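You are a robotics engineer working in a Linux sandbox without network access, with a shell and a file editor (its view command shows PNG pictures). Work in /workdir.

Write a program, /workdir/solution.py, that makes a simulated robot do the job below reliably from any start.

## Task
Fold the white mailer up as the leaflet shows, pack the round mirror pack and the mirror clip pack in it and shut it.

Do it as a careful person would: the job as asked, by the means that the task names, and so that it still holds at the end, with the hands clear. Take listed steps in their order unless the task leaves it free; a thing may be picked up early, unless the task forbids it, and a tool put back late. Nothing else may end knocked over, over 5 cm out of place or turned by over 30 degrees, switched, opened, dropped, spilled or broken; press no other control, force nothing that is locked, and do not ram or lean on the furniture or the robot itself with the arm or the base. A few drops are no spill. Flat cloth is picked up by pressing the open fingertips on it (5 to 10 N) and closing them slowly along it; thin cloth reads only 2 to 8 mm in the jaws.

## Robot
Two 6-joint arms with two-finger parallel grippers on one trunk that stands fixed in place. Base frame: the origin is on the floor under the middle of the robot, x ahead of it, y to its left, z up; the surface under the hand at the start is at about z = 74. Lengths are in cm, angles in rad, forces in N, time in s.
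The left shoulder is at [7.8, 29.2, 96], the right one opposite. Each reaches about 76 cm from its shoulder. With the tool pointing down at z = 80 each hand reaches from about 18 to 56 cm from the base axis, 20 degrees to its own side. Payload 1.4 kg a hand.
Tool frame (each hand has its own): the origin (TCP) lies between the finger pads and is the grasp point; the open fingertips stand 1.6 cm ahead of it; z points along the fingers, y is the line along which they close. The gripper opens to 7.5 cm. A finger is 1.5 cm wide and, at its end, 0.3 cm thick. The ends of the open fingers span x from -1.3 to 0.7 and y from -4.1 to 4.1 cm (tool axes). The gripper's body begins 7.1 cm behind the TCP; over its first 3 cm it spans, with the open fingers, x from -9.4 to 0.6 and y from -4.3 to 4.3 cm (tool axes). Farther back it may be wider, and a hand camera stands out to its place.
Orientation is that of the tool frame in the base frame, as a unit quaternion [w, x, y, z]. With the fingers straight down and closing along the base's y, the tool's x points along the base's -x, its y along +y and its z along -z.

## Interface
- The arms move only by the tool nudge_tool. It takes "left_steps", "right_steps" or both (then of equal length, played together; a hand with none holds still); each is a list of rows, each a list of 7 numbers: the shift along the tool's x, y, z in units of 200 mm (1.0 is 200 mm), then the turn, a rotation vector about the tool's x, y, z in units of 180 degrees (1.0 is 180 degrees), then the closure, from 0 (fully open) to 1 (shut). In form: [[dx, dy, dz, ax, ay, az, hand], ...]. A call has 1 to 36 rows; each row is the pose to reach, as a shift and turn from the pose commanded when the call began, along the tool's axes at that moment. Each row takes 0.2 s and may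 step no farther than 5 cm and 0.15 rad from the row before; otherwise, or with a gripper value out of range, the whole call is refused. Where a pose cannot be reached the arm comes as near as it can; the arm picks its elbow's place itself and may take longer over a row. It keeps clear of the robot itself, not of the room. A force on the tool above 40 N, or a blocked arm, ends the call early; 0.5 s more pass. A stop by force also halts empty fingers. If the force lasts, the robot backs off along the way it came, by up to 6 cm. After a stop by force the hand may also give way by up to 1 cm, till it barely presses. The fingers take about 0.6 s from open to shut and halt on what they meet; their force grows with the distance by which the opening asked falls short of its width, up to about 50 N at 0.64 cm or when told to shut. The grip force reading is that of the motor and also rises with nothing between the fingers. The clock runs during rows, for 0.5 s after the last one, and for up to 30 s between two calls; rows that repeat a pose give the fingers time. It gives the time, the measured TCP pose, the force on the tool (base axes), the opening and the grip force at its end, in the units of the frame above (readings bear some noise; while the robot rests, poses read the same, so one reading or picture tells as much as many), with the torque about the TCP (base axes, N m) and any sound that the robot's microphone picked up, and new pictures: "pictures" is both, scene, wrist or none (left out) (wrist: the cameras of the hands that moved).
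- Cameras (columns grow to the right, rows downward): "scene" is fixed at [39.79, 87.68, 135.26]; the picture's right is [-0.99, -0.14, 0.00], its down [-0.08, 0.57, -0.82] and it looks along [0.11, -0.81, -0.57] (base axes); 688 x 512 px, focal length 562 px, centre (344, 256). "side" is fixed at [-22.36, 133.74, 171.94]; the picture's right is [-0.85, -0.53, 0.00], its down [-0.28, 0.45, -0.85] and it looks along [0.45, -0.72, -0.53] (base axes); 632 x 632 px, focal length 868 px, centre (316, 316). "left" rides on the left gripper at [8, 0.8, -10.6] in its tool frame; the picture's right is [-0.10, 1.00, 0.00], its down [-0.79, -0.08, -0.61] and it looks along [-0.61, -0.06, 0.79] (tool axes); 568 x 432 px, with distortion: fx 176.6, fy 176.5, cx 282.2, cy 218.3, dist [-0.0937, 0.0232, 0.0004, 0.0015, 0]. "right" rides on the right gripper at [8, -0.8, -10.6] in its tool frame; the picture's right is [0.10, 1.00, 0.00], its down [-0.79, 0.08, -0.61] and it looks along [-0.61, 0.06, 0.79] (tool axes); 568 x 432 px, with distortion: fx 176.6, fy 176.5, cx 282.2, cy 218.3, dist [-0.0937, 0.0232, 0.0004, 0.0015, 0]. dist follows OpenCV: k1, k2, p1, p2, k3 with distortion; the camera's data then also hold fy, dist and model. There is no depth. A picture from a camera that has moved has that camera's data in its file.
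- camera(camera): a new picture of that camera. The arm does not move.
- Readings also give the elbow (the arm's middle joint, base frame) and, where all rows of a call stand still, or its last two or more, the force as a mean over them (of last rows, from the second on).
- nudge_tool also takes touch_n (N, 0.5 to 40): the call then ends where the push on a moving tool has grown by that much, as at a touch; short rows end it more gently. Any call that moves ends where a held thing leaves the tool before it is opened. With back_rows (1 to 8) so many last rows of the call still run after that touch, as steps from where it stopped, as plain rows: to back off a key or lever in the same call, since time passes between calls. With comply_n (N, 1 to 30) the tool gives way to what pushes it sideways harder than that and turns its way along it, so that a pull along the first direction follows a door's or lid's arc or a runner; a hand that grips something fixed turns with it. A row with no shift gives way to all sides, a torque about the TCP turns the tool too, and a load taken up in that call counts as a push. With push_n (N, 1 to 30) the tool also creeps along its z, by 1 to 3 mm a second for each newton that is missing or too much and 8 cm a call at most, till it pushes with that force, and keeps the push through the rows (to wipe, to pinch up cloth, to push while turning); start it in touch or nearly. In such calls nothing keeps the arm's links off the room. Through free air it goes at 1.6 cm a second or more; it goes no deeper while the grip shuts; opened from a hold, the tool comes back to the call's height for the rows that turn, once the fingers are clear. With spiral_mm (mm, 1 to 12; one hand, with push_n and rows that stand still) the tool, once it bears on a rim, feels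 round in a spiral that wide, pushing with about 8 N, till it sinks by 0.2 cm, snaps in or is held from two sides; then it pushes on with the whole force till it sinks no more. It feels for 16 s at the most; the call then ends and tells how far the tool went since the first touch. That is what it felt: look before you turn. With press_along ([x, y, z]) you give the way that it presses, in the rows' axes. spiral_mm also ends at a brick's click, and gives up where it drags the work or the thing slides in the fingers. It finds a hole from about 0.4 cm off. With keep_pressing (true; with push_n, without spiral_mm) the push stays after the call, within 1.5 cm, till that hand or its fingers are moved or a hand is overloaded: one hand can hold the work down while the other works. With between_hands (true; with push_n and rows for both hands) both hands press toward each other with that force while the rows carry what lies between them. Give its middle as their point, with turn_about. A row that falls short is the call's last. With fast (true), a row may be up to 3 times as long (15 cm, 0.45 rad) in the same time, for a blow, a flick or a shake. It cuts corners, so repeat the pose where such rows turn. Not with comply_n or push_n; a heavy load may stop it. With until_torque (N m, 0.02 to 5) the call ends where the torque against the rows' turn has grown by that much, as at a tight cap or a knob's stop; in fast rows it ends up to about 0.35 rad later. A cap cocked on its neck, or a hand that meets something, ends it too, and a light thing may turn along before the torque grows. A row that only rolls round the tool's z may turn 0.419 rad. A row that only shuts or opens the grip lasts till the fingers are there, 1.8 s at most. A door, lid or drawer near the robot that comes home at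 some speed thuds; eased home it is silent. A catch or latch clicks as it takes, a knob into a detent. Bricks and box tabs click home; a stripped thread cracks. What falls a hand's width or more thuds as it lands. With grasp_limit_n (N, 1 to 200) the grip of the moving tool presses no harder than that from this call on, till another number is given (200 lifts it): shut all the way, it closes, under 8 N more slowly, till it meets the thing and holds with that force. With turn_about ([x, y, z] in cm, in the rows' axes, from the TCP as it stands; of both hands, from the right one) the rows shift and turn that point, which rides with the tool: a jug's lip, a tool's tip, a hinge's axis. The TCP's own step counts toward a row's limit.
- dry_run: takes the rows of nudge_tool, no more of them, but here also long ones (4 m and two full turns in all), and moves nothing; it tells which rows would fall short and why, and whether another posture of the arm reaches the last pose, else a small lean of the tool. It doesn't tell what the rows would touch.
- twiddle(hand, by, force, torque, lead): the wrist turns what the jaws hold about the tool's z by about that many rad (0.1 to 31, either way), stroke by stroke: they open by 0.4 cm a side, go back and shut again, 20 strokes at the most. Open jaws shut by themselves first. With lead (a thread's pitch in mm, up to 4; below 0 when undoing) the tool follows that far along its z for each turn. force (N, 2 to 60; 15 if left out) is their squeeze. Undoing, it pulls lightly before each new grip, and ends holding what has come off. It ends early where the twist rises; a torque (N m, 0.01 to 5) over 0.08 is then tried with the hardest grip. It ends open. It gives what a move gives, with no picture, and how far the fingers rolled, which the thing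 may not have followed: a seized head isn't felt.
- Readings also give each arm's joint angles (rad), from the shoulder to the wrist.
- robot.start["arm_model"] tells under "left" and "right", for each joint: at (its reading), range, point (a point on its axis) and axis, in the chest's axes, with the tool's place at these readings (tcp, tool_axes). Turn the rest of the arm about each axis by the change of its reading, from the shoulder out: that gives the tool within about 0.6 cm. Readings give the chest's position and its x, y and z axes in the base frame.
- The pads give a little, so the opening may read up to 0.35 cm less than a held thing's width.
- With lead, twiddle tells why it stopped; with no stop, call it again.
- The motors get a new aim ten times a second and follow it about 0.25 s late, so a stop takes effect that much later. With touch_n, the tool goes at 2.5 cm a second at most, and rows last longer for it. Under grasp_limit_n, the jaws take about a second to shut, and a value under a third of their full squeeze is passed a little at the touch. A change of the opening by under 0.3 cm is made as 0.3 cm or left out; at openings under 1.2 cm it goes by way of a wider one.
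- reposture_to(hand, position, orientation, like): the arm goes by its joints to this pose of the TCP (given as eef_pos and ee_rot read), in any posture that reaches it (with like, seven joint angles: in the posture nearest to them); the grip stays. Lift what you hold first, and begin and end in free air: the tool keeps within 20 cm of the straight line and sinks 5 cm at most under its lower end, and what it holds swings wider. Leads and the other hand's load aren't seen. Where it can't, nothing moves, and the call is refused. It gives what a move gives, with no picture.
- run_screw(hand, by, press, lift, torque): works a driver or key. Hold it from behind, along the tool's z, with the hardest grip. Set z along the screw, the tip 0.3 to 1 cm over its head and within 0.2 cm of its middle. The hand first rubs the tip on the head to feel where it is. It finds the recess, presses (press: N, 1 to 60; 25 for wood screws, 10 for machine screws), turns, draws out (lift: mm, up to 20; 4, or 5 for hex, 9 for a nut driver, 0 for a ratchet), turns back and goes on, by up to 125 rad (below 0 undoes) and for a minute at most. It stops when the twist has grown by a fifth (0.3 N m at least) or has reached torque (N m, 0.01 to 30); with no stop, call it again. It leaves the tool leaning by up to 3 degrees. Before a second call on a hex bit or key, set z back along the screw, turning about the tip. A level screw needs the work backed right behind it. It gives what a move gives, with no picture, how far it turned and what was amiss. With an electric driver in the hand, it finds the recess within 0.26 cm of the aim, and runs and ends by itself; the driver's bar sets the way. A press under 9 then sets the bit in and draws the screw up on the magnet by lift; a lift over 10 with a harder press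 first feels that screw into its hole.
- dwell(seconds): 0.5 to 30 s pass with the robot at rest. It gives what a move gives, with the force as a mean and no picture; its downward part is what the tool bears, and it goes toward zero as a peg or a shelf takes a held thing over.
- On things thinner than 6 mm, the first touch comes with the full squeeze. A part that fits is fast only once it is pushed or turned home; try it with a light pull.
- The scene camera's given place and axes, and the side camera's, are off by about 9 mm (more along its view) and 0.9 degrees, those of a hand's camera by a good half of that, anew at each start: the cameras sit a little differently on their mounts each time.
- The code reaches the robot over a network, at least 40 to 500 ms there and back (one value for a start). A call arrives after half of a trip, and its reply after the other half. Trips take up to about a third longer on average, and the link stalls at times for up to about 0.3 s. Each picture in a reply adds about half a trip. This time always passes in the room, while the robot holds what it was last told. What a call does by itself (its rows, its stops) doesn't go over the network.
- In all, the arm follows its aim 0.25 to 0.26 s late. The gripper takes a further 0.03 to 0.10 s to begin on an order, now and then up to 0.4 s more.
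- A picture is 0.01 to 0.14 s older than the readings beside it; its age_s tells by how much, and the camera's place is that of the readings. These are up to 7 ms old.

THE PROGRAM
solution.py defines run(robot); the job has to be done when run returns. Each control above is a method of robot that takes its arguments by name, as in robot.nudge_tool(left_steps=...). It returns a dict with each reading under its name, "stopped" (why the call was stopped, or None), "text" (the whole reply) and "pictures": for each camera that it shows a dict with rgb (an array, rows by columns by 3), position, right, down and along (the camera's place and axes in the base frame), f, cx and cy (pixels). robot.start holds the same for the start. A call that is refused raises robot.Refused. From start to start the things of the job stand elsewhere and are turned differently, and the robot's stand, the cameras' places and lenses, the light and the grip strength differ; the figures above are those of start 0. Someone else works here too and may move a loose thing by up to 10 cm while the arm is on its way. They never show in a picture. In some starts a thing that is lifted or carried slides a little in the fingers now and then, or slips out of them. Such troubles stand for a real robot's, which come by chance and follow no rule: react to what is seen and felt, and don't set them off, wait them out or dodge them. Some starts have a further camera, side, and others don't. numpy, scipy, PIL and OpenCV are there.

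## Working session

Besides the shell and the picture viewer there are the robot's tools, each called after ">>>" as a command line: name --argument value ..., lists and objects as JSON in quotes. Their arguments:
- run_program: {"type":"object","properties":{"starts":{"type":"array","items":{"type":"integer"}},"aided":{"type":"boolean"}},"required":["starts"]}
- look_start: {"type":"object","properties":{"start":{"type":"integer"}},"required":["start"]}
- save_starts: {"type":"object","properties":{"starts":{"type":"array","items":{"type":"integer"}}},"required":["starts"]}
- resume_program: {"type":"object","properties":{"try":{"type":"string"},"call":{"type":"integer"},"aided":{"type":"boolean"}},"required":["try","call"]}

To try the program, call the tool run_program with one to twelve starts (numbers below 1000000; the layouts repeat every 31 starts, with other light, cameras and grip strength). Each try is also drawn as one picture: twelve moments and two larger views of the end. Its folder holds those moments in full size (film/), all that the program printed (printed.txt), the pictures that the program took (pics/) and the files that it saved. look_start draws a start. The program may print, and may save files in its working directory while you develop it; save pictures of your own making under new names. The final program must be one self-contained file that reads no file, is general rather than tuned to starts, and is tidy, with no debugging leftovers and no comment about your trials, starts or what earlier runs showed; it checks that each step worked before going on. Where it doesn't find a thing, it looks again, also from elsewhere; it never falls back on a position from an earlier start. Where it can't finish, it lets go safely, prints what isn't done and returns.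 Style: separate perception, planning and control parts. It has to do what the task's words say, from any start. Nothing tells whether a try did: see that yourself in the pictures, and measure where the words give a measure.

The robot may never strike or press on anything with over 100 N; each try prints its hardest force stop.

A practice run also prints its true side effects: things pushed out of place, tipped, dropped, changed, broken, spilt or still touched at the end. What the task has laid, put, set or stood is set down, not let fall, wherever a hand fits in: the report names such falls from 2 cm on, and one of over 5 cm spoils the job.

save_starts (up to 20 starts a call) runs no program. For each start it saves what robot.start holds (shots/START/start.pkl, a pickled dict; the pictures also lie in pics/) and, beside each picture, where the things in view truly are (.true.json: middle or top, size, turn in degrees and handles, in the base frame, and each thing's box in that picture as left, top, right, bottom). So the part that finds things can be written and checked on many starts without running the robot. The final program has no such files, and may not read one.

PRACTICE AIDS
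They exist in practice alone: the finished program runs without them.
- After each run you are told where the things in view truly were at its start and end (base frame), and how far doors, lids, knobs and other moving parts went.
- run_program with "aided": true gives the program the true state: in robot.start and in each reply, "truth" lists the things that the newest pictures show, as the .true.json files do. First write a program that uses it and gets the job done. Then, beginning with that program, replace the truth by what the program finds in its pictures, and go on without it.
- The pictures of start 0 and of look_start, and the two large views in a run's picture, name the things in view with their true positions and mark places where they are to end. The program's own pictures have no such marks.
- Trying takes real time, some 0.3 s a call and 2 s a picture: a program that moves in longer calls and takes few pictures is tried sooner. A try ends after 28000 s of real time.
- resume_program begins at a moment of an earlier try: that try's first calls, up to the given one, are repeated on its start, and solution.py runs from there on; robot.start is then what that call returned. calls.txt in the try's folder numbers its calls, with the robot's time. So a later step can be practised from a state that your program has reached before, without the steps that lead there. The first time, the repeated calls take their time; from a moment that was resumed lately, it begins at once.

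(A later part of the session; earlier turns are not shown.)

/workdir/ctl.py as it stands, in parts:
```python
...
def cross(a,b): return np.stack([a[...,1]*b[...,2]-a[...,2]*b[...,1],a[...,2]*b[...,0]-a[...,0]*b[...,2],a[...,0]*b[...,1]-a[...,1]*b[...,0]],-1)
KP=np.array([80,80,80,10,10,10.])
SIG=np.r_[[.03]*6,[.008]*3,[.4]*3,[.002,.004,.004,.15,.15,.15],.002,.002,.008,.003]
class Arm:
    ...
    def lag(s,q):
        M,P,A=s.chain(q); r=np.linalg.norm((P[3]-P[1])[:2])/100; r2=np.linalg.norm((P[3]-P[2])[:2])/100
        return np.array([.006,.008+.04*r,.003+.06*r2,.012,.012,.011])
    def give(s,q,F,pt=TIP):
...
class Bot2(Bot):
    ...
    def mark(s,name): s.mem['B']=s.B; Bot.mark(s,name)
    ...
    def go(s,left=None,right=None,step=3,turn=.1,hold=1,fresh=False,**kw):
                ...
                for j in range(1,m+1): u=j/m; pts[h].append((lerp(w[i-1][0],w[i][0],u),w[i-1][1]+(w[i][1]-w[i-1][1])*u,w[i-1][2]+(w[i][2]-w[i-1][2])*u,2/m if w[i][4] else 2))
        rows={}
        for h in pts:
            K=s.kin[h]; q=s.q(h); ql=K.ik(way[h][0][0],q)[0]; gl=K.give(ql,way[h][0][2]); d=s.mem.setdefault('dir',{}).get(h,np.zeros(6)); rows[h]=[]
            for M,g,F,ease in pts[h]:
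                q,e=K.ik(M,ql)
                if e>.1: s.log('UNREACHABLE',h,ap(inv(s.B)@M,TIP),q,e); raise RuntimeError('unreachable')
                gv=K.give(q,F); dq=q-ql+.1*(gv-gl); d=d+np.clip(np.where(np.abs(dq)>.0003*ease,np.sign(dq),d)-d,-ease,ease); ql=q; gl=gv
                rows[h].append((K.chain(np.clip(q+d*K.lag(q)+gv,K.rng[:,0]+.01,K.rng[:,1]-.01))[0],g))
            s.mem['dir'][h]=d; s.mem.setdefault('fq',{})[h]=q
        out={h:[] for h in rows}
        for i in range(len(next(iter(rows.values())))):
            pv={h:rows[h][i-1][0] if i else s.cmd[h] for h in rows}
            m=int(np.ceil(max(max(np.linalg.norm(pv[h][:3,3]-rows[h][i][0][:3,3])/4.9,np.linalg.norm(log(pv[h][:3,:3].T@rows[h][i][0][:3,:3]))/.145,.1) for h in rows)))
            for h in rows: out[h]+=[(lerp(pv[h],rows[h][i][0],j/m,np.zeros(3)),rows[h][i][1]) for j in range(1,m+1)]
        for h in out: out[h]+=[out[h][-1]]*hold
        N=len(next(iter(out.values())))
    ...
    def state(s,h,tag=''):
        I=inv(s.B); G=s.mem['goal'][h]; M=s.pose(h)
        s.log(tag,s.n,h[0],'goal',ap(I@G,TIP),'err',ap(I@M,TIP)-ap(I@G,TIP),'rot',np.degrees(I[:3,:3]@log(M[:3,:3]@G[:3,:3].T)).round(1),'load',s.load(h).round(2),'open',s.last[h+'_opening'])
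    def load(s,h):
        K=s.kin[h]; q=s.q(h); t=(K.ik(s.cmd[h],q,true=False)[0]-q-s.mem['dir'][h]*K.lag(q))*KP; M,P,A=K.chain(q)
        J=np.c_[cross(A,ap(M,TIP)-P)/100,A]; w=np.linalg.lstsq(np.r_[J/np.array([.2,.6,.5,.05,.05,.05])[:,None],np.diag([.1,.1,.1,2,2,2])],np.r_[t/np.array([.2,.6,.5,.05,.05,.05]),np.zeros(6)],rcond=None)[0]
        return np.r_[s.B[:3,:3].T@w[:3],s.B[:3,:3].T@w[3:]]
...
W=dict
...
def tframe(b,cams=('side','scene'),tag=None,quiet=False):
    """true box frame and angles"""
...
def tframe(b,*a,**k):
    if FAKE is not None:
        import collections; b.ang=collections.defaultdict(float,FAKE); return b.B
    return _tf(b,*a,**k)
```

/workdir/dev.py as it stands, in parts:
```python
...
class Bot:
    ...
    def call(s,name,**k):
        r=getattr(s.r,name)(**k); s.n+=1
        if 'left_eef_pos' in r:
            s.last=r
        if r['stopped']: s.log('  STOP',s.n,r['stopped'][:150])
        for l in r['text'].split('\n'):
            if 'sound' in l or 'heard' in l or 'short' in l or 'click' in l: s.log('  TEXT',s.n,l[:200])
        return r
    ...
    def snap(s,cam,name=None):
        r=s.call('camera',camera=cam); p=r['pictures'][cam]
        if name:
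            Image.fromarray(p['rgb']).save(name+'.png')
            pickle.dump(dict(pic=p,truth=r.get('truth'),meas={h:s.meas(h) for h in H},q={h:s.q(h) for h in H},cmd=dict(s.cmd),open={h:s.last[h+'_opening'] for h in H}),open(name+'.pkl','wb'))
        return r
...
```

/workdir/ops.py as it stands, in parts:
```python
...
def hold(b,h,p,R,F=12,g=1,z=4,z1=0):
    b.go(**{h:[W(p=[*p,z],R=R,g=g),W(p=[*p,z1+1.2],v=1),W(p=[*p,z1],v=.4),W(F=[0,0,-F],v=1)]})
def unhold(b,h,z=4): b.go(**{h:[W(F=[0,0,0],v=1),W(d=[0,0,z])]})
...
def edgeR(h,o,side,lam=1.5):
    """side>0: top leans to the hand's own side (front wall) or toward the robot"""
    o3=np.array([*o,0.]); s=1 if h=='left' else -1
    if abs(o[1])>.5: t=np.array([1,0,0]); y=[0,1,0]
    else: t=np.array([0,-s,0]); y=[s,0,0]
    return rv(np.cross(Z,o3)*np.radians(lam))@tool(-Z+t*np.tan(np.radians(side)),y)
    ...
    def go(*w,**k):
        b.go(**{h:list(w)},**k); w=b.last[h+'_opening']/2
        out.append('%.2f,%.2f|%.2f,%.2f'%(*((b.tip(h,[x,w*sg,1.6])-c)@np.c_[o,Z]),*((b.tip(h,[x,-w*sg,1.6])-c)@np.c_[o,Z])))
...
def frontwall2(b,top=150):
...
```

```bash
cd /workdir && cat geo.py ops.py solution.py fk.py vis.py
```

```text
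from ctl import *
def mirror(p): return [(x,-y) for x,y in p][::-1]
def sym(p): return p+mirror(p)
EAR=[(6.95,10.5),(13.05,10.5),(12.85,14.2),(11.5,16.65),(7.4,16.65),(6.95,16.3)]
PAN={'base':(None,(0,0),(0,1,0),sym([(6.65,10.83),(-6.65,10.83)])),
 'fw':('base',(-6.65,0),(0,1,0),sym([(-6.65,10.5),(-13.3,10.5),(-13.3,1),(-12.5,.6)])),
 'bw':('base',(6.65,0),(0,-1,0),sym([(13.37,10.5),(6.65,10.5)])),
 'l':('bw',(13.37,0),(0,-1,0),sym([(26.32,9.72),(13.37,9.72)])),
 'tf':('l',(26.32,0),(0,-1,0),sym([(32.5,7),(31.8,8.4),(30.4,9.1),(26.32,9.1)]))}
for s,n in ((1,'l'),(-1,'r')):
    f=(lambda p:p) if s>0 else mirror
    PAN[n+'fe']=('fw',(0,10.5*s),(s,0,0),f([(-x,y) for x,y in EAR][::-1]))
    PAN[n+'be']=('bw',(0,10.5*s),(s,0,0),f(EAR))
    PAN[n+'lw']=('l',(0,9.72*s),(s,0,0),f([(13.75,9.72),(25.75,9.72),(23.7,15.35),(19,15.35),(17,14.1),(15.2,12.6),(14.2,11.3)]))
    PAN[n+'ow']=('base',(0,10.83*s),(s,0,0),f([(-6.75,10.83),(6.75,10.83),(6.75,17.53),(-6.75,17.53)]))
    PAN[n+'wt']=(n+'ow',(0,17.53*s),(s,0,0),f([(-6.35,17.53),(6.35,17.53),(6.35,18.21),(-6.35,18.21)]))
    PAN[n+'iw']=(n+'wt',(0,18.21*s),(s,0,0),f([(-6.35,18.21),(6.35,18.21),(6.1,24.65),(-6.1,24.65)]))
def frames(a):
    F={}
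    for k,(par,h,ax,_) in PAN.items():
        R=rv(np.array(ax)*np.radians(a.get(k,0))); c=np.array([*h,.15]); F[k]=(F[par] if par else np.eye(4))@T(R,c-R@c)
    return F
def hexa(a,b,n=(5,4,9)):
    """box a=(x0,x1,y0,y1,z) lofted to b"""
    o=[]
    for w in np.linspace(0,1,n[2]):
        c=np.array(a)*(1-w)+np.array(b)*w
        o+=[(x,y,c[4]) for x in np.linspace(c[0],c[1],n[0]) for y in np.linspace(c[2],c[3],n[1])]
    return np.array(o)
FING=hexa((-1.05,.45,0,.3,1.6),(-7,.7,0,2.6,-7.1),(7,3,18))
def gripper(h,g):
    w=3.75*(1-g); c=.8 if h=='left' else -.8
    cyl=np.array([(-4.4+3.2*np.cos(t),3.2*np.sin(t),z) for t in np.arange(0,6.28,.4) for z in np.arange(-10,-23,-1.5)])
    return {'f+':FING+[0,w,0],'f-':FING*[1,-1,1]-[0,w,0],'body':hexa((-9.4,.6,-4.3,4.3,-7.1),(-9.4,.6,-4.3,4.3,-10.1),(9,8,3)),'wrist':cyl,
      'cam':np.r_[hexa((7,10.5,c-1.4,c+1.4,-10),(7,10.5,c-1.4,c+1.4,-13.5),(3,3,3)),hexa((-2,8,-.7,.7,-12),(-2,8,-.7,.7,-13.5),(9,2,2))]}
def pdist(P,poly):
    A=np.array(poly); Bv=np.roll(A,-1,0)-A; d=P[:,None,:2]-A; t=np.clip((d*Bv).sum(2)/(Bv*Bv).sum(1),0,1); e=np.linalg.norm(d-t[...,None]*Bv,axis=2).min(1)
    c=((A[:,1]>P[:,None,1])!=(A[:,1]+Bv[:,1]>P[:,None,1]))&(d[...,0]<Bv[:,0]*d[...,1]/np.where(Bv[:,1]==0,1e-9,Bv[:,1])); e[c.sum(1)%2==1]=0
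    return np.hypot(e,np.maximum(np.abs(P[:,2]-.15)-.15,0))
def near(h,M,g,a,lim=1.):
    F=frames(a); o=[]
    for n,P in gripper(h,g).items():
        P=ap(M,P)
        if P[:,2].min()<lim: o.append(f'{n}:table={P[:,2].min():.1f}')
        for k in PAN:
            if k=='base' or (abs(F[k][2,2])>.999 and abs(F[k][2,3])<.05): continue
            d=pdist(ap(inv(F[k]),P),PAN[k][3]).min()
            if d<lim: o.append(f'{n}:{k}={d:.1f}')
    return ' '.join(o)
_st=None
def arms():
    global _st
    if _st is None:
        s=pickle.load(open('/workdir/shots/1/start.pkl','rb')); _st={h:Arm(s['arm_model'][h],np.array(s['chest position'])) for h in H}
    return _st
def reach(h,M,X=36,y=0,yaw=0):
    K=arms()[h]; G=T(Rz(yaw),[X,y,74])@M; best=None
    for r in (0,-1.3,1.3):
        q,e=K.ik(G,K.q0*[0,1,1,0,0,0]+[-.5 if h=='left' else .5,.5,0,.5,0,r],true=False,n=60)
        if best is None or e<best[1]-.01: best=(q,e)
    q,e=best; _,P,_=K.chain(q); m=np.minimum(q-K.rng[:,0],K.rng[:,1]-q)
    return f"{'OK' if e<.1 else 'NO%.1f'%e} q{np.degrees(q).round().astype(int)} ext{np.linalg.norm(P[3]-P[1]):.0f} m{np.degrees(m.min()):.0f}@{m.argmin()} wz{P[3][2]-74:.0f}"
def check(h,p,R,g,a,pt=TIP,X=36,lim=1.,tag=''):
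    M=at(p,R,pt); print(tag,np.round(p,1),reach(h,M,X),'|',near(h,M,g,a,lim))
def tool(z,y):
    z=np.array(z,float)/np.linalg.norm(z); y=np.array(y,float); y=y-z*(y@z); y/=np.linalg.norm(y); return np.c_[np.cross(y,z),y,z]
from scipy.spatial import cKDTree
_G={}
def cloud(K,h,M,g,q):
    k=(h,round(g,1))
    if k not in _G: G=gripper(h,k[1]); _G[k]=(np.vstack(list(G.values())),np.concatenate([[n]*len(v) for n,v in G.items()]))
    P,N=_G[k]; _,J,_=K.chain(q); u=J[4]-ap(M,[-4.35,0,-16.7]); u/=np.linalg.norm(u); L=np.r_[np.linspace(J[4],J[4]+3*u,3),np.linspace(J[4],J[3],4),np.linspace(J[3],J[2],10)]
    return np.r_[ap(M,P),L],np.r_[N,['link']*len(L)],np.r_[np.zeros(len(P)),[3.3]*len(L)]
def apart(b,M=None,g=None):
    M=M or b.cmd; g=g or b.grip
    c=[cloud(b.kin[h],h,M[h],g[h],b.kin[h].ik(M[h],b.mem.get('fq',{}).get(h,b.kin[h].q0),true=False)[0]) for h in H]
    D=np.linalg.norm(c[0][0][:,None]-c[1][0][None],axis=2)-c[0][2][:,None]-c[1][2][None]; i,j=np.unravel_index(D.argmin(),D.shape)
    return round(D.min(),1),str(c[0][1][i]),str(c[1][1][j])

def ikbest(h,G):
    K=arms()[h]; best=None
    for r in (0,-1.3,1.3):
        q,e=K.ik(G,K.q0*[0,1,1,0,0,0]+[-.5 if h=='left' else .5,.5,0,.5,0,r],true=False,n=60)
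        if best is None or e<best[1]-.01: best=(q,e)
    return best
def clash(K,h,G,g,q,B,a,lim=1.,skip=()):
    P,N,r=cloud(K,h,G,g,q); P=ap(inv(B),P); F=frames(a); o={}
    for k in PAN:
        if k=='base' or (abs(F[k][2,2])>.999 and abs(F[k][2,3])<.05): continue
        d=pdist(ap(inv(F[k]),P),PAN[k][3])-r
        for n in set(N[d<lim]):
            if n not in skip: o[f'{n}:{k}']=d[N==n].min()
    for n in set(N[P[:,2]-r<lim])-{'f+','f-'}: o[n+':table']=(P[:,2]-r)[N==n].min()
    W_=ap(B,P)
    if ((W_[:,0]-r<16.5)&(W_[:,2]-r<85)).any(): o['PLATE']=0
    return o
def chk(h,M,g,a,X=39,y=2,lim=1.,skip=()):
    B=T(p=[X,y,74]); G=B@M; K=arms()[h]; q,e=ikbest(h,G); m=np.minimum(q-K.rng[:,0],K.rng[:,1]-q); _,J,_=K.chain(q)
    if e>.1: return 'NO'
    return f"m{np.degrees(m.min()):.0f}@{m.argmin()}"+(' EXT' if np.linalg.norm(J[3]-J[1])>48.5 else '')+''.join(f' {k}={v:.1f}' for k,v in clash(K,h,G,g,q,B,a,lim,skip).items())
from geo import *
Z=np.array([0,0,1.])
def wingpose(bw,l,w,ps,out=0,off=0,s=1):
    n='llw' if s>0 else 'rlw'; F=frames({'bw':bw,'l':l,n:w})[n]; psi=np.radians(ps)
    R=F[:3,:3]@tool([np.sin(psi),-s*np.cos(psi),0],[0,0,-s])
    return dict(p=ap(F,[20.5,12.0*s,.15+off])-out*R[:,2],R=R)

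def guard(f):
    def run(robot):
        try: f(robot)
        except RuntimeError as e:
            import traceback,sys
            if ctl.FAKE is not None: raise
            print(e,[x.lineno for x in traceback.extract_tb(sys.exc_info()[2])[1:]])
        ctl.LAST.mark('end')
    return run
import ctl
def hold(b,h,p,R,F=12,g=1,z=4,z1=0):
    b.go(**{h:[W(p=[*p,z],R=R,g=g),W(p=[*p,z1+1.2],v=1),W(p=[*p,z1],v=.4),W(F=[0,0,-F],v=1)]})
def unhold(b,h,z=4): b.go(**{h:[W(F=[0,0,0],v=1),W(d=[0,0,z])]})
def drag(b,X,y,yaw,F=10,P=((0,8.5),(0,-8.5)),R=(ori(-30,-45,12),ori(30,45,12)),z=5):
    Bn=T(Rz(yaw),[X,y,74]); P={h:np.array([*p,0.]) for h,p in zip(H,P)}; B0=b.B; R={h:B0[:3,:3].T@r for h,r in zip(H,R)}
    b.go(**{h:[W(p=P[h]+z*Z,R=R[h],g=1),W(p=P[h]+1.2*Z,v=1.5),W(p=P[h],v=.4),W(F=-F*Z,v=1)] for h in H})
    t0={h:b.tip(h)*[1,1,0] for h in H}; D=inv(B0)@Bn; tg={h:ap(D,t0[h]) for h in H}; off={h:np.zeros(3) for h in H}
    for k in range(4):
        e={h:(tg[h]-b.tip(h))*[1,1,0] for h in H}; b.log(' drag',*[e[h][:2] for h in H])
        if max(np.linalg.norm(e[h]) for h in H)<.6: break
        u={h:e[h]/max(np.linalg.norm(e[h]),.6)*(.5+.1*k)*F for h in H}
        b.go(**{h:[W(F=u[h]-F*Z),W(p=tg[h],F=u[h]-F*Z)] for h in H},step=.8)
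    b.go(**{h:[W(p=b.tip(h)*[1,1,0],F=-F*Z,v=1),W(F=0*Z,v=1),W(d=z*Z)] for h in H})
def edgeR(h,o,side,lam=1.5):
    """side>0: top leans to the hand's own side (front wall) or toward the robot"""
    o3=np.array([*o,0.]); s=1 if h=='left' else -1
    if abs(o[1])>.5: t=np.array([1,0,0]); y=[0,1,0]
    else: t=np.array([0,-s,0]); y=[s,0,0]
    return rv(np.cross(Z,o3)*np.radians(lam))@tool(-Z+t*np.tan(np.radians(side)),y)
def pinch(b,h,c,o,L,side,ang,dn=15,sq=12,gap=.5,z=3):
    R=edgeR(h,o,side); c=np.array([*c,0.]); o=np.array([*o,0.]); x=-.3-np.clip(R[2,0]*5,-.7,.7); sg=np.sign(R[:,1]@o); pm=np.array([x,0,1.6]); out=[]
    def go(*w,**k):
        b.go(**{h:list(w)},**k); w=b.last[h+'_opening']/2
        out.append('%.2f,%.2f|%.2f,%.2f'%(*((b.tip(h,[x,w*sg,1.6])-c)@np.c_[o,Z]),*((b.tip(h,[x,-w*sg,1.6])-c)@np.c_[o,Z])))
    m=c+o*(L+gap-3.75); aim=m.copy(); b.go(**{h:W(pt=pm,p=m+z*Z,R=R,g=0)})
    for k in range(3):
        go(W(pt=pm,p=aim+Z,v=1),W(pt=pm,p=aim,v=.4),W(F=-dn*Z,v=1)); e=(b.tip(h,pm)-m)@o
        if abs(e)<.2 or k==2: break
        aim-=e*o; b.go(**{h:[W(F=0*Z,v=1.5),W(d=1.5*Z,v=1)]})
    go(W(g=(gap+e+.3)/7.5,F=-dn*Z),hold=4,grasp_limit_n=30)
    go(W(g=.35,F=-dn*Z),hold=3,grasp_limit_n=sq); w=b.last[h+'_opening']/2
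    pi=np.array([x,-w*sg,1.6]); p=ap(inv(b.B)@b.mem['goal'][h],pi); p[2]=.1
    go(*[W(pt=pi,p=p,R=rv(np.cross(o,Z)*np.radians(a))@R,F=-dn*Z,v=.2 if a<4 else .7) for a in [3,*np.linspace(0,ang,int(ang/10)+2)[1:]]])
    b.log('P',*out); return pi
def wing(b):
    b.go(right=W(p=[-4,-16,6],R=ori(90,0,25)))
    pinch(b,'left',(21,9.72),(0,1),5.63,30,45)
    b.go(left=[W(g=0,F=[0,0,-12]),W(F=[0,0,0],v=1),W(d=[0,4,3],v=1)]); b.go(left=W(d=[0,3,4],R=edgeR('left',(0,1),30)))
def backwall(b,top=158,dbg=True):
    hold(b,'right',(-2,-1),ori(90,0,30),F=17)
    P=wingpose; R=P(0,0,30,4)['R']; lo=np.array([-.3,-1.9*np.sign(R[2,1]),1.6])
    b.go(left=[W(pt=lo,p=[21,17,3],R=R,g=.5),W(pt=lo,p=[21,16.5,.7],v=1),W(pt=lo,p=[20.7,13.6,.7],v=.7),W(**P(0,0,30,4,0,1.2),v=.7)])
    b.go(left=W(**P(0,0,30,4),g=1),hold=8,grasp_limit_n=25); b.state('left')
    def wp(bw,l,w,ps,Mb,Ml):
        f=(Mb-Ml)/.067; t=np.radians(bw); F=f*np.array([-np.sin(t),0,np.cos(t)]); x=P(bw,l,w,ps); x['p']=x['p']+.06*F
        return W(**x,F=F,M=[0,-Ml+f*.071*np.cos(np.radians(l)),0],v=1)
    b.go(left=[wp(bw,3,np.interp(bw,[40,100],[30,10]),np.interp(bw,[0,100],[4,-28]),.1+bw/300,.05+bw/600) for bw in (15,30,45,60,75,90,102)])
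    if dbg: b.state('left'); tframe(b,('side','left'))
    for bw in (115,130,145,top):
        b.go(left=wp(bw,105-bw,10,-28,.1+bw/350,(105-bw)/220))
        if dbg: b.state('left'); tframe(b,('side','left'))
    b.call('dwell',seconds=25)
    b.go(left=[wp(140,-38,10,-28,.3,-.1),wp(120,-32,10,-28,.15,0),wp(100,-25,10,-25,0,0),wp(88,-22,10,-22,0,0)])
    b.go(left=W(g=.4),hold=3); b.go(left=W(**P(88,-22,10,-22,6)),step=1.5); unhold(b,'right'); b.go(right=W(p=[-3,-12,10],R=ori(90,60,25)))
def frontwall(b,top=150):
    b.go(right=W(p=[0,-14,10],R=ori(90,60,30),g=1),left=W(p=[-6,16,10],R=edgeR('left',(-1,0),25),g=0))
    pinch(b,'left',(-6.65,3),(-1,0),6.65,25,38,gap=.45); tframe(b,('left',)); b.call('dwell',seconds=10)
    b.go(left=[W(g=0,F=[0,0,-12]),W(F=[0,0,0],v=1),W(d=[-2,0,2.5],v=1),W(d=[-2,2,3],R=edgeR('left',(-1,0),25))]); b.B=tframe(b,('left','side'))
    b.mark('m6')
def frontwall2(b,top=150):
    hold(b,'right',(1.5,-4.5),ori(90,68,36),F=17)
    def wp(t,r,lam,g,f):
        t=np.radians(t); u=np.array([-np.cos(t),0,np.sin(t)]); n=np.array([np.sin(t),0,np.cos(t)]); F=f*n-.4*f*u*np.sin(t)
        return W(pt=[.3,-3.75*(1-g),1.6],p=np.array([-6.65,5,.15])+r*u-.15*n+.06*F,R=edgeR('left',(-1,0),33,lam),g=g,F=F,v=1)
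    def both(w): b.go(left=w,right=[W(F=[-.5*x['F'][0],0,-17]) for x in w])
    b.go(left=[{**wp(25,9,22,0,0),'v':3},wp(6,7.8,22,0,0),wp(6,5.9,22,0,0)]); b.state('left'); b.snap('side','s5')
    for w in [[wp(25,5.7,22,0,3),wp(45,5.5,22,0,4.5),wp(65,5.3,20,.2,5.5)],[wp(85,5.3,15,.35,6.5),wp(105,5.3,10,.35,7.5)],[wp(125,5.3,5,.35,8),wp(138,5.3,5,.35,9)],[wp(top,5.3,5,.35,10)]]:
        both(w); b.state('left'); tframe(b,('side','left'))
    b.snap('side','s6'); b.call('dwell',seconds=25); tframe(b,('side','left'))
    both([wp(130,5.3,5,.35,4),wp(105,5.3,5,.35,1),wp(85,5.3,10,.35,0),wp(75,5.8,10,.35,0)]); b.go(left=W(d=[-.5,1,4])); unhold(b,'right',9)
import sys; sys.path.insert(0,'/workdir')
from ops import *
@guard
def run(robot):
    b=Bot2(robot,'/workdir/runs/031_start1/m6.pkl' if ctl.FAKE is not None else None); b.dry=False; b.B=T(p=[38,0,74]); rs=np.random.RandomState(1); D=[]
    for k in range(14):
        yaw=rs.uniform(-90,20); az=rs.uniform(-120,-20); tl=rs.uniform(0,35); p=np.array([rs.uniform(-8,8),rs.uniform(16,26),rs.uniform(9,12)])
        for j in range(7):
            v=3 if j==0 else rs.choice([.4,1,2]); d=rs.randn(3)*rs.choice([.4,1.5]); d[2]=np.clip(d[2],-3,3); q0={h:b.q(h) for h in H}
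            try: b.go(left=W(p=p+d,R=ori(yaw,az,tl),v=v),right=W(p=(p+d)*[1,-1,1],R=ori(-yaw,-az,tl),v=v))
            except RuntimeError: break
            for h in H: K=b.kin[h]; q=b.q(h); D.append((h,v,q0[h],q,K.ik(b.cmd[h],q,true=False)[0],b.mem['fq'][h],b.mem['dir'][h].copy(),K.lag(q),K.grav(q),b.tip(h)-ap(inv(b.B)@b.mem['goal'][h],TIP)))
    pickle.dump(D,open('D.pkl','wb'))
import sys,ctl,json,geo,traceback
import solution
_go=ctl.Bot2.go; seen={}
def go(s,*a,**k):
    r=_go(s,*a,**k); d=geo.apart(s)
    if d[0]<6:
        ln=[f.lineno for f in traceback.extract_stack() if f.name=='run'][-1]; seen[ln]=min(seen.get(ln,(9,)),d)
    return r
ctl.Bot2.go=go
ctl.fake(solution.run,json.loads(sys.argv[1]) if len(sys.argv)>1 else {}); print({k:(float(v[0]),*v[1:]) for k,v in seen.items()})
from dev import *
import cv2
from scipy.ndimage import map_coordinates
from scipy.optimize import least_squares
def campose(p): return T(Rot.from_matrix(np.array([p['right'],p['down'],p['along']]).T).as_matrix(),p['position'])
def proj(p,X):
    x=X[...,0]/X[...,2]; y=X[...,1]/X[...,2]
    if 'dist' in p:
        k1,k2,p1,p2,k3=p['dist']; r=x*x+y*y; f=1+k1*r+k2*r*r+k3*r**3
        x,y=x*f+2*p1*x*y+p2*(r+2*x*x),y*f+p1*(r+2*y*y)+2*p2*x*y
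    return np.stack([p['f']*x+p['cx'],p.get('fy',p['f'])*y+p['cy']],-1)
def rectify(p,CB,x=(-16,35),y=(-27,27),s=20,z=.3):
    gx,gy=np.meshgrid(np.arange(x[0],x[1],1/s),np.arange(y[1],y[0],-1/s))
    uv=proj(p,ap(CB,np.stack([gx,gy,gx*0+z],-1))).astype(np.float32)
    return cv2.remap(p['rgb'],uv[...,0],uv[...,1],cv2.INTER_CUBIC)
def chroma(rgb):
    f=cv2.GaussianBlur(rgb.astype(np.float32),(0,0),.7); return np.log((f[...,0]+3)/(f[...,2]+3))
HALF=[(-12.3,0),(-12.6,.7),(-13.3,1.0),(-13.3,10.5),(-13.05,10.55),(-12.85,14.2),(-11.5,16.65),(-7.4,16.65),(-6.75,16.6),(-6.75,17.55),(-6.35,17.7),(-6.1,24.65),(-4.7,24.65),(-4.5,25),(-2.5,25),(-2.3,24.65),
 (2.3,24.65),(2.5,25),(4.5,25),(4.7,24.65),(6.1,24.65),(6.35,17.7),(6.75,17.55),(6.75,16.6),(7.4,16.65),(11.5,16.65),(12.85,14.2),(13.05,10.55),(13.75,9.9),(14.2,11.3),(15.2,12.6),(17,14.1),(19,15.35),(23.7,15.35),(25.75,9.72),(26.32,9.7),(26.4,9.1),(30.4,9.1),(31.8,8.4),(32.5,7)]
OUT=np.array(HALF+[(x,-y) for x,y in HALF[::-1][:-1]])
def samples(poly,d=.5):
    P=[];N=[];I=[]
    for i,(a,b) in enumerate(zip(poly,np.roll(poly,-1,0))):
        L=np.linalg.norm(b-a)
        if L<1.2: continue
        t=(b-a)/L
        for u in np.linspace(.35,L-.35,max(2,int(L/d))): P.append(a+u*t); N.append([-t[1],t[0]]); I.append(i)
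    return np.array(P),np.array(N),np.array(I)
SP,SN,SI=samples(OUT)
def fit_flat(p,CB,ranges=(14,8,4,3,3),mask=None):
    ch=chroma(p['rgb']); gray=cv2.GaussianBlur(p['rgb'].astype(np.float32).mean(2),(0,0),.7)
    for R in ranges:
        eye=inv(CB)[:3,3]; facing=((eye[:2]-SP)*SN).sum(1)>0
        X=np.c_[SP,np.where(facing,.15,.3)]; 
        u=proj(p,ap(CB,X)); t=proj(p,ap(CB,X+.05*np.c_[SN[:,1],-SN[:,0],0*SN[:,0]]))-u; t/=np.linalg.norm(t,axis=1)[:,None]
        n=np.c_[-t[:,1],t[:,0]]; n*=np.sign(((proj(p,ap(CB,X+.05*np.c_[SN,0*SN[:,0]]))-u)*n).sum(1))[:,None]
        s=np.arange(-R-2,R+2.01,.5); G=u[:,None]+s[None,:,None]*n[:,None]
        v=map_coordinates(ch,[G[...,1],G[...,0]],order=1,cval=np.nan); g=map_coordinates(gray,[G[...,1],G[...,0]],order=1,cval=np.nan)
        d=v[:,6:]-v[:,:-6]; d=d[:,1:-1]; ss=s[4:-4]; okb=(g[:,:-8]>.6*g[:,8:])
        d=np.where(np.isnan(d)|~okb,0,d); k=d.argmax(1); a=np.arange(len(k)); ok=(d[a,k]>.12)&(k>0)&(k<d.shape[1]-1)&(ap(CB,X)[:,2]>2)
        k=np.clip(k,1,d.shape[1]-2); den=d[a,k-1]-2*d[a,k]+d[a,k+1]; off=ss[k]+.5*np.clip(.5*(d[a,k-1]-d[a,k+1])/np.where(den<-1e-6,den,-1),-1,1)
        if mask is not None: ok&=map_coordinates(mask,[u[:,1],u[:,0]],order=0,cval=1)==0
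        tg=u+off[:,None]*n
        f=least_squares(lambda w:((proj(p,ap(T(rv(w[:3]),w[3:])@CB,X[ok]))-tg[ok])*n[ok]).sum(1),np.zeros(6),loss='cauchy',f_scale=max(.5,R/5))
        CB=T(rv(f.x[:3]),f.x[3:])@CB
    sc=np.abs(((proj(p,ap(CB,X+.05*np.c_[SN,0*SN[:,0]]))-proj(p,ap(CB,X)))*n).sum(1))/.05
    return CB,ok,f.fun,sc[ok]
def draw(p,CB):
    im=p['rgb'].copy()
    for u in proj(p,ap(CB,np.c_[SP,SP[:,0]*0+.3])):
        if np.abs(u).max()<2000: cv2.circle(im,(int(round(u[0])),int(round(u[1]))),0,(255,0,0))
    return im
```

View /workdir/start0/pics/000_side.png

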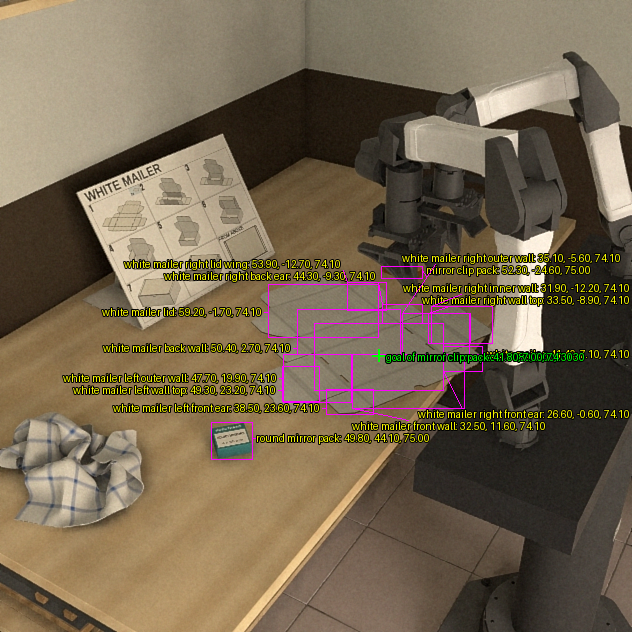

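```bash
cd /workdir && cat > t.py <<'E'
import pickle,numpy as np
np.set_printoptions(precision=4,suppress=True,linewidth=200)
for run in ('033_start1','033_start7'):
    D=pickle.load(open(f'runs/{run}/D.pkl','rb'))
    for hh in ('left','right'):
        d=[x for x in D if x[0]==hh]
        v=np.array([x[1] for x in d]); q0,q,qc,qg,dr,lag,g,te=[np.array([x[i] for x in d]) for i in range(2,10)]
        print(run,hh,len(d),'tip rms',np.sqrt((te**2).mean(0)),'mean',te.mean(0))
        for j in range(6):
            e=(qc-q)[:,j]; mv=(q-q0)[:,j]; m=np.abs(mv)>.01; s=np.sign(mv)
            gg=np.abs(g[:,j-1]) if 1<=j<=4 else 0*e
            A=np.c_[s,s*gg,np.ones_like(s),gg][m]; c=np.linalg.lstsq(A,e[m],rcond=None)[0]
            print(j,m.sum(),'coef',c,'res',(e[m]-A@c).std().round(4),'old',(e-dr[:,j]*lag[:,j])[m].std().round(4),'small',(q-qg)[~m,j].std().round(4),'lagmean',lag[:,j].mean().round(4),'e+',e[m&(s>0)].mean().round(4),'e-',e[m&(s<0)].mean().round(4),'g',gg.mean().round(2))
E
python3 t.py
```

```text
033_start1 left 98 tip rms [0.1949 0.1025 0.1789] mean [-0.1419  0.0762 -0.1551]
0 84 coef [0.0063 0.     0.0005 0.    ] res 0.0024 old 0.0021 small 0.0015 lagmean 0.006 e+ 0.0068 e- -0.0058 g 0.0
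1 83 coef [ 0.0044  0.0015 -0.0034  0.0002] res 0.0064 old 0.0035 small 0.0037 lagmean 0.0213 e+ 0.0181 e- -0.0191 g 9.48
2 89 coef [ 0.0243 -0.0019  0.0113 -0.0027] res 0.0075 old 0.0046 small 0.0051 lagmean 0.0167 e+ 0.0095 e- -0.0178 g 5.79
3 76 coef [0.0131 0.0017 0.0009 0.0014] res 0.0059 old 0.005 small 0.0042 lagmean 0.012 e+ 0.0154 e- -0.0123 g 0.43
4 20 coef [ 0.0146  0.0041 -0.0026  0.0016] res 0.0024 old 0.004 small 0.0024 lagmean 0.012 e+ 0.0128 e- -0.0178 g 0.15
5 86 coef [ 0.0121  0.     -0.0013  0.    ] res 0.0038 old 0.004 small 0.0023 lagmean 0.011 e+ 0.0108 e- -0.0134 g 0.0
033_start1 right 98 tip rms [0.1371 0.1213 0.195 ] mean [-0.0854 -0.095  -0.1682]
0 80 coef [0.0069 0.     0.0016 0.    ] res 0.0024 old 0.0022 small 0.0022 lagmean 0.006 e+ 0.0085 e- -0.0052 g 0.0
1 87 coef [ 0.0055  0.0014  0.0012 -0.0004] res 0.0065 old 0.0039 small 0.0025 lagmean 0.0213 e+ 0.0167 e- -0.0207 g 9.5
2 87 coef [-0.0035  0.003  -0.0011 -0.0002] res 0.0081 old 0.0053 small 0.0053 lagmean 0.0167 e+ 0.0116 e- -0.0163 g 5.79
3 82 coef [ 0.0077  0.0071  0.0024 -0.0045] res 0.0057 old 0.005 small 0.0043 lagmean 0.012 e+ 0.0113 e- -0.0101 g 0.43
4 20 coef [ 0.0119  0.017  -0.0013 -0.    ] res 0.0023 old 0.0036 small 0.0031 lagmean 0.012 e+ 0.0123 e- -0.0169 g 0.15
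5 89 coef [0.0108 0.     0.0011 0.    ] res 0.0034 old 0.0034 small 0.0028 lagmean 0.011 e+ 0.0119 e- -0.0097 g 0.0
033_start7 left 98 tip rms [0.1939 0.128  0.1874] mean [-0.1218  0.0602 -0.1536]
0 82 coef [0.0076 0.     0.0011 0.    ] res 0.0023 old 0.0028 small 0.0021 lagmean 0.006 e+ 0.0086 e- -0.0065 g 0.0
1 83 coef [ 0.0071  0.0014 -0.0018 -0.    ] res 0.0069 old 0.0038 small 0.0044 lagmean 0.0213 e+ 0.019 e- -0.0214 g 9.49
2 87 coef [ 0.015  -0.0003 -0.0042  0.0002] res 0.0082 old 0.0048 small 0.005 lagmean 0.0167 e+ 0.0103 e- -0.0165 g 5.79
3 80 coef [ 0.0128  0.0006  0.0015 -0.0031] res 0.0064 old 0.0052 small 0.0039 lagmean 0.012 e+ 0.0132 e- -0.0129 g 0.43
4 24 coef [ 0.0085  0.0242  0.002  -0.0133] res 0.0034 old 0.0044 small 0.0049 lagmean 0.012 e+ 0.0119 e- -0.0141 g 0.15
5 82 coef [0.0133 0.     0.0007 0.    ] res 0.0044 old 0.0046 small 0.0034 lagmean 0.011 e+ 0.014 e- -0.0126 g 0.0
033_start7 right 98 tip rms [0.1881 0.1332 0.1684] mean [-0.1224 -0.0952 -0.139 ]
0 86 coef [0.0053 0.     0.0012 0.    ] res 0.0028 old 0.0026 small 0.0015 lagmean 0.006 e+ 0.0064 e- -0.0041 g 0.0
1 85 coef [ 0.0073  0.0012 -0.0005 -0.    ] res 0.0084 old 0.0036 small 0.0031 lagmean 0.0213 e+ 0.0186 e- -0.0187 g 9.48
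2 91 coef [-0.0073  0.0034  0.0081 -0.002 ] res 0.0081 old 0.0052 small 0.0033 lagmean 0.0167 e+ 0.0088 e- -0.016 g 5.79
3 81 coef [ 0.0099  0.0073  0.0024 -0.004 ] res 0.0057 old 0.0046 small 0.005 lagmean 0.012 e+ 0.0138 e- -0.0122 g 0.43
4 24 coef [ 0.0082  0.0232  0.0004 -0.0071] res 0.0024 old 0.0032 small 0.0036 lagmean 0.012 e+ 0.0105 e- -0.0141 g 0.15
5 83 coef [ 0.0132  0.     -0.0006  0.    ] res 0.0039 old 0.0045 small 0.0029 lagmean 0.011 e+ 0.0127 e- -0.0138 g 0.0
```

```bash
cd /workdir && cat > t.py <<'E'
import pickle,numpy as np
np.set_printoptions(precision=4,suppress=True,linewidth=200)
ALL=[]
for run in ('033_start1','033_start7'):
    D=pickle.load(open(f'runs/{run}/D.pkl','rb')); ALL+=D
    for hh in ('left','right'):
        d=[x for x in D if x[0]==hh]
        v=np.array([x[1] for x in d]); q0,q,qc,qg,dr,lag,g,te=[np.array([x[i] for x in d]) for i in range(2,10)]
        print(run,hh,'mean q-qg',(q-qg).mean(0),'sd',(q-qg).std(0))
d=ALL
v=np.array([x[1] for x in d]); q0,q,qc,qg,dr,lag,g,te=[np.array([x[i] for x in d]) for i in range(2,10)]
for j in range(6):
    e=(q-qg)[:,j]; mv=(qg-q0)[:,j]
    print('joint',j)
    for lo,hi in((-9,-.1),(-.1,-.03),(-.03,-.01),(-.01,0),(0,.01),(.01,.03),(.03,.1),(.1,9)):
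        m=(mv>lo)&(mv<=hi)
        if m.sum()>2: print('  ',lo,hi,m.sum(),' '.join('v%.1f: %.4f(%.4f)'%(vv,e[m&(v==vv)].mean(),e[m&(v==vv)].std()) for vv in (.4,1,2,3) if (m&(v==vv)).sum()>1))
E
python3 t.py
```

```text
033_start1 left mean q-qg [-0.0003  0.0018  0.004  -0.0006  0.0022  0.0013] sd [0.002  0.0036 0.0046 0.0048 0.0028 0.0038]
033_start1 right mean q-qg [-0.0013  0.0035  0.002  -0.0002  0.0015 -0.001 ] sd [0.0022 0.0037 0.0053 0.0049 0.0033 0.0034]
033_start7 left mean q-qg [-0.0007  0.0028  0.0025  0.0004  0.0006 -0.0008] sd [0.0028 0.0039 0.0049 0.005  0.0048 0.0044]
033_start7 right mean q-qg [-0.001   0.0018  0.0034  0.0001  0.002   0.0006] sd [0.0025 0.0036 0.0051 0.0048 0.0035 0.0043]
joint 0
   -9 -0.1 22 v0.4: 0.0009(0.0021) v3.0: -0.0018(0.0019)
   -0.1 -0.03 74 v0.4: 0.0003(0.0019) v1.0: -0.0000(0.0022) v2.0: -0.0008(0.0027) v3.0: 0.0002(0.0022)
   -0.03 -0.01 84 v0.4: 0.0011(0.0024) v1.0: -0.0016(0.0021) v2.0: -0.0006(0.0026) v3.0: -0.0007(0.0010)
   -0.01 0 20 v0.4: -0.0001(0.0020) v2.0: -0.0005(0.0008)
   0 0.01 34 v0.4: 0.0000(0.0014) v1.0: -0.0004(0.0020) v2.0: -0.0004(0.0019)
   0.01 0.03 73 v0.4: -0.0018(0.0018) v1.0: -0.0014(0.0026) v2.0: -0.0005(0.0019)
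   0.03 0.1 67 v0.4: -0.0025(0.0025) v1.0: -0.0013(0.0026) v2.0: -0.0018(0.0026) v3.0: -0.0009(0.0009)
   0.1 9 18 v1.0: -0.0004(0.0013) v3.0: -0.0020(0.0023)
joint 1
   -9 -0.1 43 v0.4: 0.0027(0.0013) v1.0: 0.0009(0.0028) v3.0: 0.0025(0.0036)
   -0.1 -0.03 72 v0.4: 0.0028(0.0038) v1.0: 0.0013(0.0036) v2.0: 0.0019(0.0047) v3.0: 0.0019(0.0039)
   -0.03 -0.01 54 v0.4: 0.0031(0.0030) v1.0: 0.0016(0.0031) v2.0: 0.0016(0.0045)
   -0.01 0 27 v0.4: 0.0030(0.0030) v1.0: 0.0035(0.0021) v2.0: 0.0001(0.0031)
   0 0.01 33 v0.4: 0.0022(0.0037) v1.0: 0.0030(0.0049) v2.0: 0.0028(0.0050)
   0.01 0.03 45 v0.4: 0.0034(0.0049) v1.0: 0.0024(0.0035) v2.0: 0.0014(0.0044)
   0.03 0.1 86 v0.4: 0.0028(0.0024) v1.0: 0.0028(0.0037) v2.0: 0.0037(0.0038) v3.0: 0.0074(0.0037)
   0.1 9 32 v0.4: 0.0012(0.0023) v1.0: 0.0026(0.0036) v2.0: 0.0049(0.0014) v3.0: 0.0038(0.0032)
joint 2
   -9 -0.1 61 v0.4: 0.0041(0.0039) v1.0: 0.0020(0.0039) v2.0: 0.0031(0.0040) v3.0: 0.0010(0.0045)
   -0.1 -0.03 79 v0.4: 0.0024(0.0034) v1.0: 0.0014(0.0054) v2.0: 0.0023(0.0032) v3.0: 0.0035(0.0042)
   -0.03 -0.01 49 v0.4: 0.0014(0.0064) v1.0: 0.0001(0.0046) v2.0: -0.0006(0.0065)
   -0.01 0 21 v0.4: 0.0021(0.0058) v1.0: 0.0079(0.0066) v2.0: -0.0001(0.0061)
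   0 0.01 30 v0.4: 0.0044(0.0048) v1.0: 0.0053(0.0069) v2.0: 0.0050(0.0048)
   0.01 0.03 31 v0.4: 0.0040(0.0046) v1.0: 0.0022(0.0038) v2.0: 0.0037(0.0047)
   0.03 0.1 61 v0.4: 0.0028(0.0032) v1.0: 0.0061(0.0027) v2.0: 0.0040(0.0059) v3.0: 0.0064(0.0030)
   0.1 9 60 v0.4: 0.0048(0.0025) v1.0: 0.0042(0.0048) v2.0: 0.0037(0.0037) v3.0: 0.0032(0.0045)
joint 3
   -9 -0.1 35 v1.0: -0.0014(0.0042) v2.0: 0.0039(0.0059) v3.0: 0.0020(0.0042)
   -0.1 -0.03 89 v0.4: 0.0010(0.0043) v1.0: 0.0017(0.0044) v2.0: 0.0023(0.0057) v3.0: 0.0021(0.0039)
   -0.03 -0.01 45 v0.4: -0.0005(0.0037) v1.0: -0.0006(0.0032) v2.0: 0.0012(0.0033)
   -0.01 0 34 v0.4: 0.0009(0.0043) v1.0: -0.0001(0.0051) v2.0: 0.0001(0.0041) v3.0: -0.0019(0.0030)
   0 0.01 45 v0.4: 0.0005(0.0044) v1.0: 0.0011(0.0047) v2.0: -0.0008(0.0041) v3.0: -0.0011(0.0039)
   0.01 0.03 35 v0.4: -0.0001(0.0019) v1.0: -0.0007(0.0032) v2.0: -0.0027(0.0048) v3.0: -0.0002(0.0039)
   0.03 0.1 81 v0.4: -0.0010(0.0037) v1.0: -0.0009(0.0050) v2.0: -0.0048(0.0063)
   0.1 9 28 v0.4: -0.0012(0.0057) v1.0: -0.0053(0.0038) v2.0: -0.0069(0.0039) v3.0: -0.0019(0.0049)
joint 4
   -9 -0.1 16 v3.0: 0.0071(0.0022)
   -0.1 -0.03 15 v2.0: 0.0041(0.0019) v3.0: 0.0029(0.0029)
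   -0.03 -0.01 23 v0.4: 0.0051(0.0031) v1.0: 0.0018(0.0033) v2.0: 0.0024(0.0032) v3.0: 0.0014(0.0022)
   -0.01 0 215 v0.4: 0.0028(0.0028) v1.0: 0.0023(0.0025) v2.0: 0.0028(0.0026) v3.0: -0.0029(0.0053)
   0 0.01 79 v0.4: -0.0012(0.0026) v1.0: -0.0004(0.0024) v2.0: -0.0003(0.0020)
   0.01 0.03 28 v0.4: -0.0048(0.0067) v1.0: -0.0096(0.0048) v2.0: -0.0009(0.0037) v3.0: -0.0028(0.0018)
   0.03 0.1 8 v3.0: -0.0008(0.0024)
   0.1 9 8 v3.0: 0.0002(0.0019)
joint 5
   -9 -0.1 31 v0.4: 0.0007(0.0026) v3.0: 0.0066(0.0039)
   -0.1 -0.03 67 v0.4: 0.0016(0.0032) v1.0: 0.0008(0.0031) v2.0: 0.0028(0.0035)
   -0.03 -0.01 74 v0.4: 0.0000(0.0042) v1.0: 0.0006(0.0035) v2.0: -0.0006(0.0036)
   -0.01 0 22 v0.4: 0.0006(0.0037) v1.0: 0.0007(0.0010) v2.0: 0.0007(0.0030)
   0 0.01 32 v0.4: 0.0007(0.0027) v1.0: -0.0010(0.0022) v2.0: 0.0011(0.0040)
   0.01 0.03 73 v0.4: -0.0002(0.0023) v1.0: 0.0003(0.0037) v2.0: -0.0023(0.0026)
   0.03 0.1 64 v0.4: -0.0018(0.0033) v1.0: -0.0013(0.0031) v2.0: -0.0023(0.0036) v3.0: -0.0022(0.0031)
   0.1 9 29 v1.0: -0.0011(0.0022) v3.0: -0.0052(0.0034)
```

```bash
cd /workdir && cat > t.py <<'E'
import pickle,numpy as np
np.set_printoptions(precision=4,suppress=True,linewidth=200)
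for run in ('033_start1','033_start7'):
    D=pickle.load(open(f'runs/{run}/D.pkl','rb'))
    for hh in ('left','right'):
        d=[x for x in D if x[0]==hh]
        v=np.array([x[1] for x in d]); q0,q,qc,qg,dr,lag,g,te=[np.array([x[i] for x in d]) for i in range(2,10)]
        o=[]
        for j in (0,1,2,3,5):
            e=(q-qg)[:,j]; best=[]
            for k in np.arange(1,200,.25):
                A=np.c_[np.ones(len(e)),dr[:,j],np.sin(k*q[:,j]),np.cos(k*q[:,j])]; c=np.linalg.lstsq(A,e,rcond=None)[0]
                A2=np.c_[np.ones(len(e)),dr[:,j],dr[:,j]*np.sin(k*q[:,j]),dr[:,j]*np.cos(k*q[:,j])]; c2=np.linalg.lstsq(A2,e,rcond=None)[0]
                best.append(((e-A@c).std(),k,'a')); best.append(((e-A2@c2).std(),k,'b'))
            A=np.c_[np.ones(len(e)),dr[:,j]]; c=np.linalg.lstsq(A,e,rcond=None)[0]
            b=min(best); o.append('%d: %.4f->%.4f k%.1f%s'%(j,(e-A@c).std(),*b))
        print(run,hh,' | '.join(o))
E
python3 t.py
```

```text
033_start1 left 0: 0.0020->0.0019 k59.2a | 1: 0.0033->0.0032 k108.0b | 2: 0.0043->0.0040 k75.0a | 3: 0.0043->0.0041 k94.5a | 5: 0.0037->0.0035 k71.8a
033_start1 right 0: 0.0020->0.0019 k125.8a | 1: 0.0035->0.0033 k25.2b | 2: 0.0053->0.0051 k118.8b | 3: 0.0048->0.0045 k180.2b | 5: 0.0034->0.0032 k44.2b
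033_start7 left 0: 0.0025->0.0023 k88.5a | 1: 0.0039->0.0037 k1.0a | 2: 0.0047->0.0044 k83.5a | 3: 0.0048->0.0046 k61.2b | 5: 0.0038->0.0036 k199.5a
033_start7 right 0: 0.0024->0.0022 k191.5b | 1: 0.0035->0.0032 k12.2b | 2: 0.0045->0.0041 k13.2a | 3: 0.0046->0.0043 k1.0b | 5: 0.0038->0.0036 k132.5b
```

```bash
cd /workdir && python3 - <<'E'
s=open('ctl.py').read()
s=s.replace("return np.array([.006,.008+.04*r,.003+.06*r2,.012,.012,.011])","return np.array([.0068,.0075+.04*r,.002+.06*r2,.0145,.015,.013])")
s=s.replace("q+d*K.lag(q)+gv,","q+d*K.lag(q)+gv-BIAS,").replace("KP=np.array","BIAS=np.array([-.0008,.0025,.003,0,.001,0])\nKP=np.array")
s=s.replace("-q-s.mem['dir'][h]*K.lag(q))*KP","-q-s.mem['dir'][h]*K.lag(q)+BIAS)*KP")
open('ctl.py','w').write(s)
s=open('ops.py').read()
i=s.index('def frontwall2')
s=s[:i]+'''def frontwall2(b,top=150):
    hold(b,'right',(1.5,-4.5),ori(90,68,36),F=13)
    def wp(t,r,lam,g,f):
        t=np.radians(t); u=np.array([-np.cos(t),0,np.sin(t)]); n=np.array([np.sin(t),0,np.cos(t)]); F=f*n-.4*f*u*np.sin(t)
        return W(pt=[.3,-3.75*(1-g),1.6],p=np.array([-6.65,5,.15])+r*u-.15*n+.06*F,R=edgeR('left',(-1,0),33,lam),g=g,F=F,v=1)
    def both(w): b.go(left=w,right=[W(F=[-.5*x['F'][0],0,-13]) for x in w])
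    b.go(left=[{**wp(25,9,22,0,0),'v':3},wp(6,7.8,22,0,0)]); b.state('left'); b.go(left=wp(7,5.9,22,0,0)); b.state('left')
    for w in [[wp(25,5.7,22,0,3),wp(45,5.5,22,0,4.5),wp(65,5.3,20,.2,5.5)],[wp(85,5.3,15,.35,6.5),wp(105,5.3,10,.35,7.5)],[wp(125,5.3,5,.35,8),wp(138,5.3,5,.35,9)],[wp(top,5.3,5,.35,10)]]:
        both(w); b.state('left'); tframe(b,('side','left'))
    b.snap('side','s6'); b.call('dwell',seconds=25); tframe(b,('side','left'))
    both([wp(130,5.3,5,.35,4),wp(105,5.3,5,.35,1),wp(85,5.3,10,.35,0),wp(75,5.8,10,.35,0)]); b.go(left=W(d=[-.5,1,4])); unhold(b,'right',9)
'''
open('ops.py','w').write(s)
E
cat > solution.py <<'E'
import sys; sys.path.insert(0,'/workdir')
from ops import *
@guard
def run(robot):
    b=Bot2(robot,'/workdir/runs/031_start1/m6.pkl'); b.dry=False
    frontwall2(b,145); b.B=tframe(b,('side','left','right')); b.snap('side','s7'); b.mark('m7')
E
python3 fk.py
```

```text
fake ok
{6: (4.1, 'body', 'body')}
```

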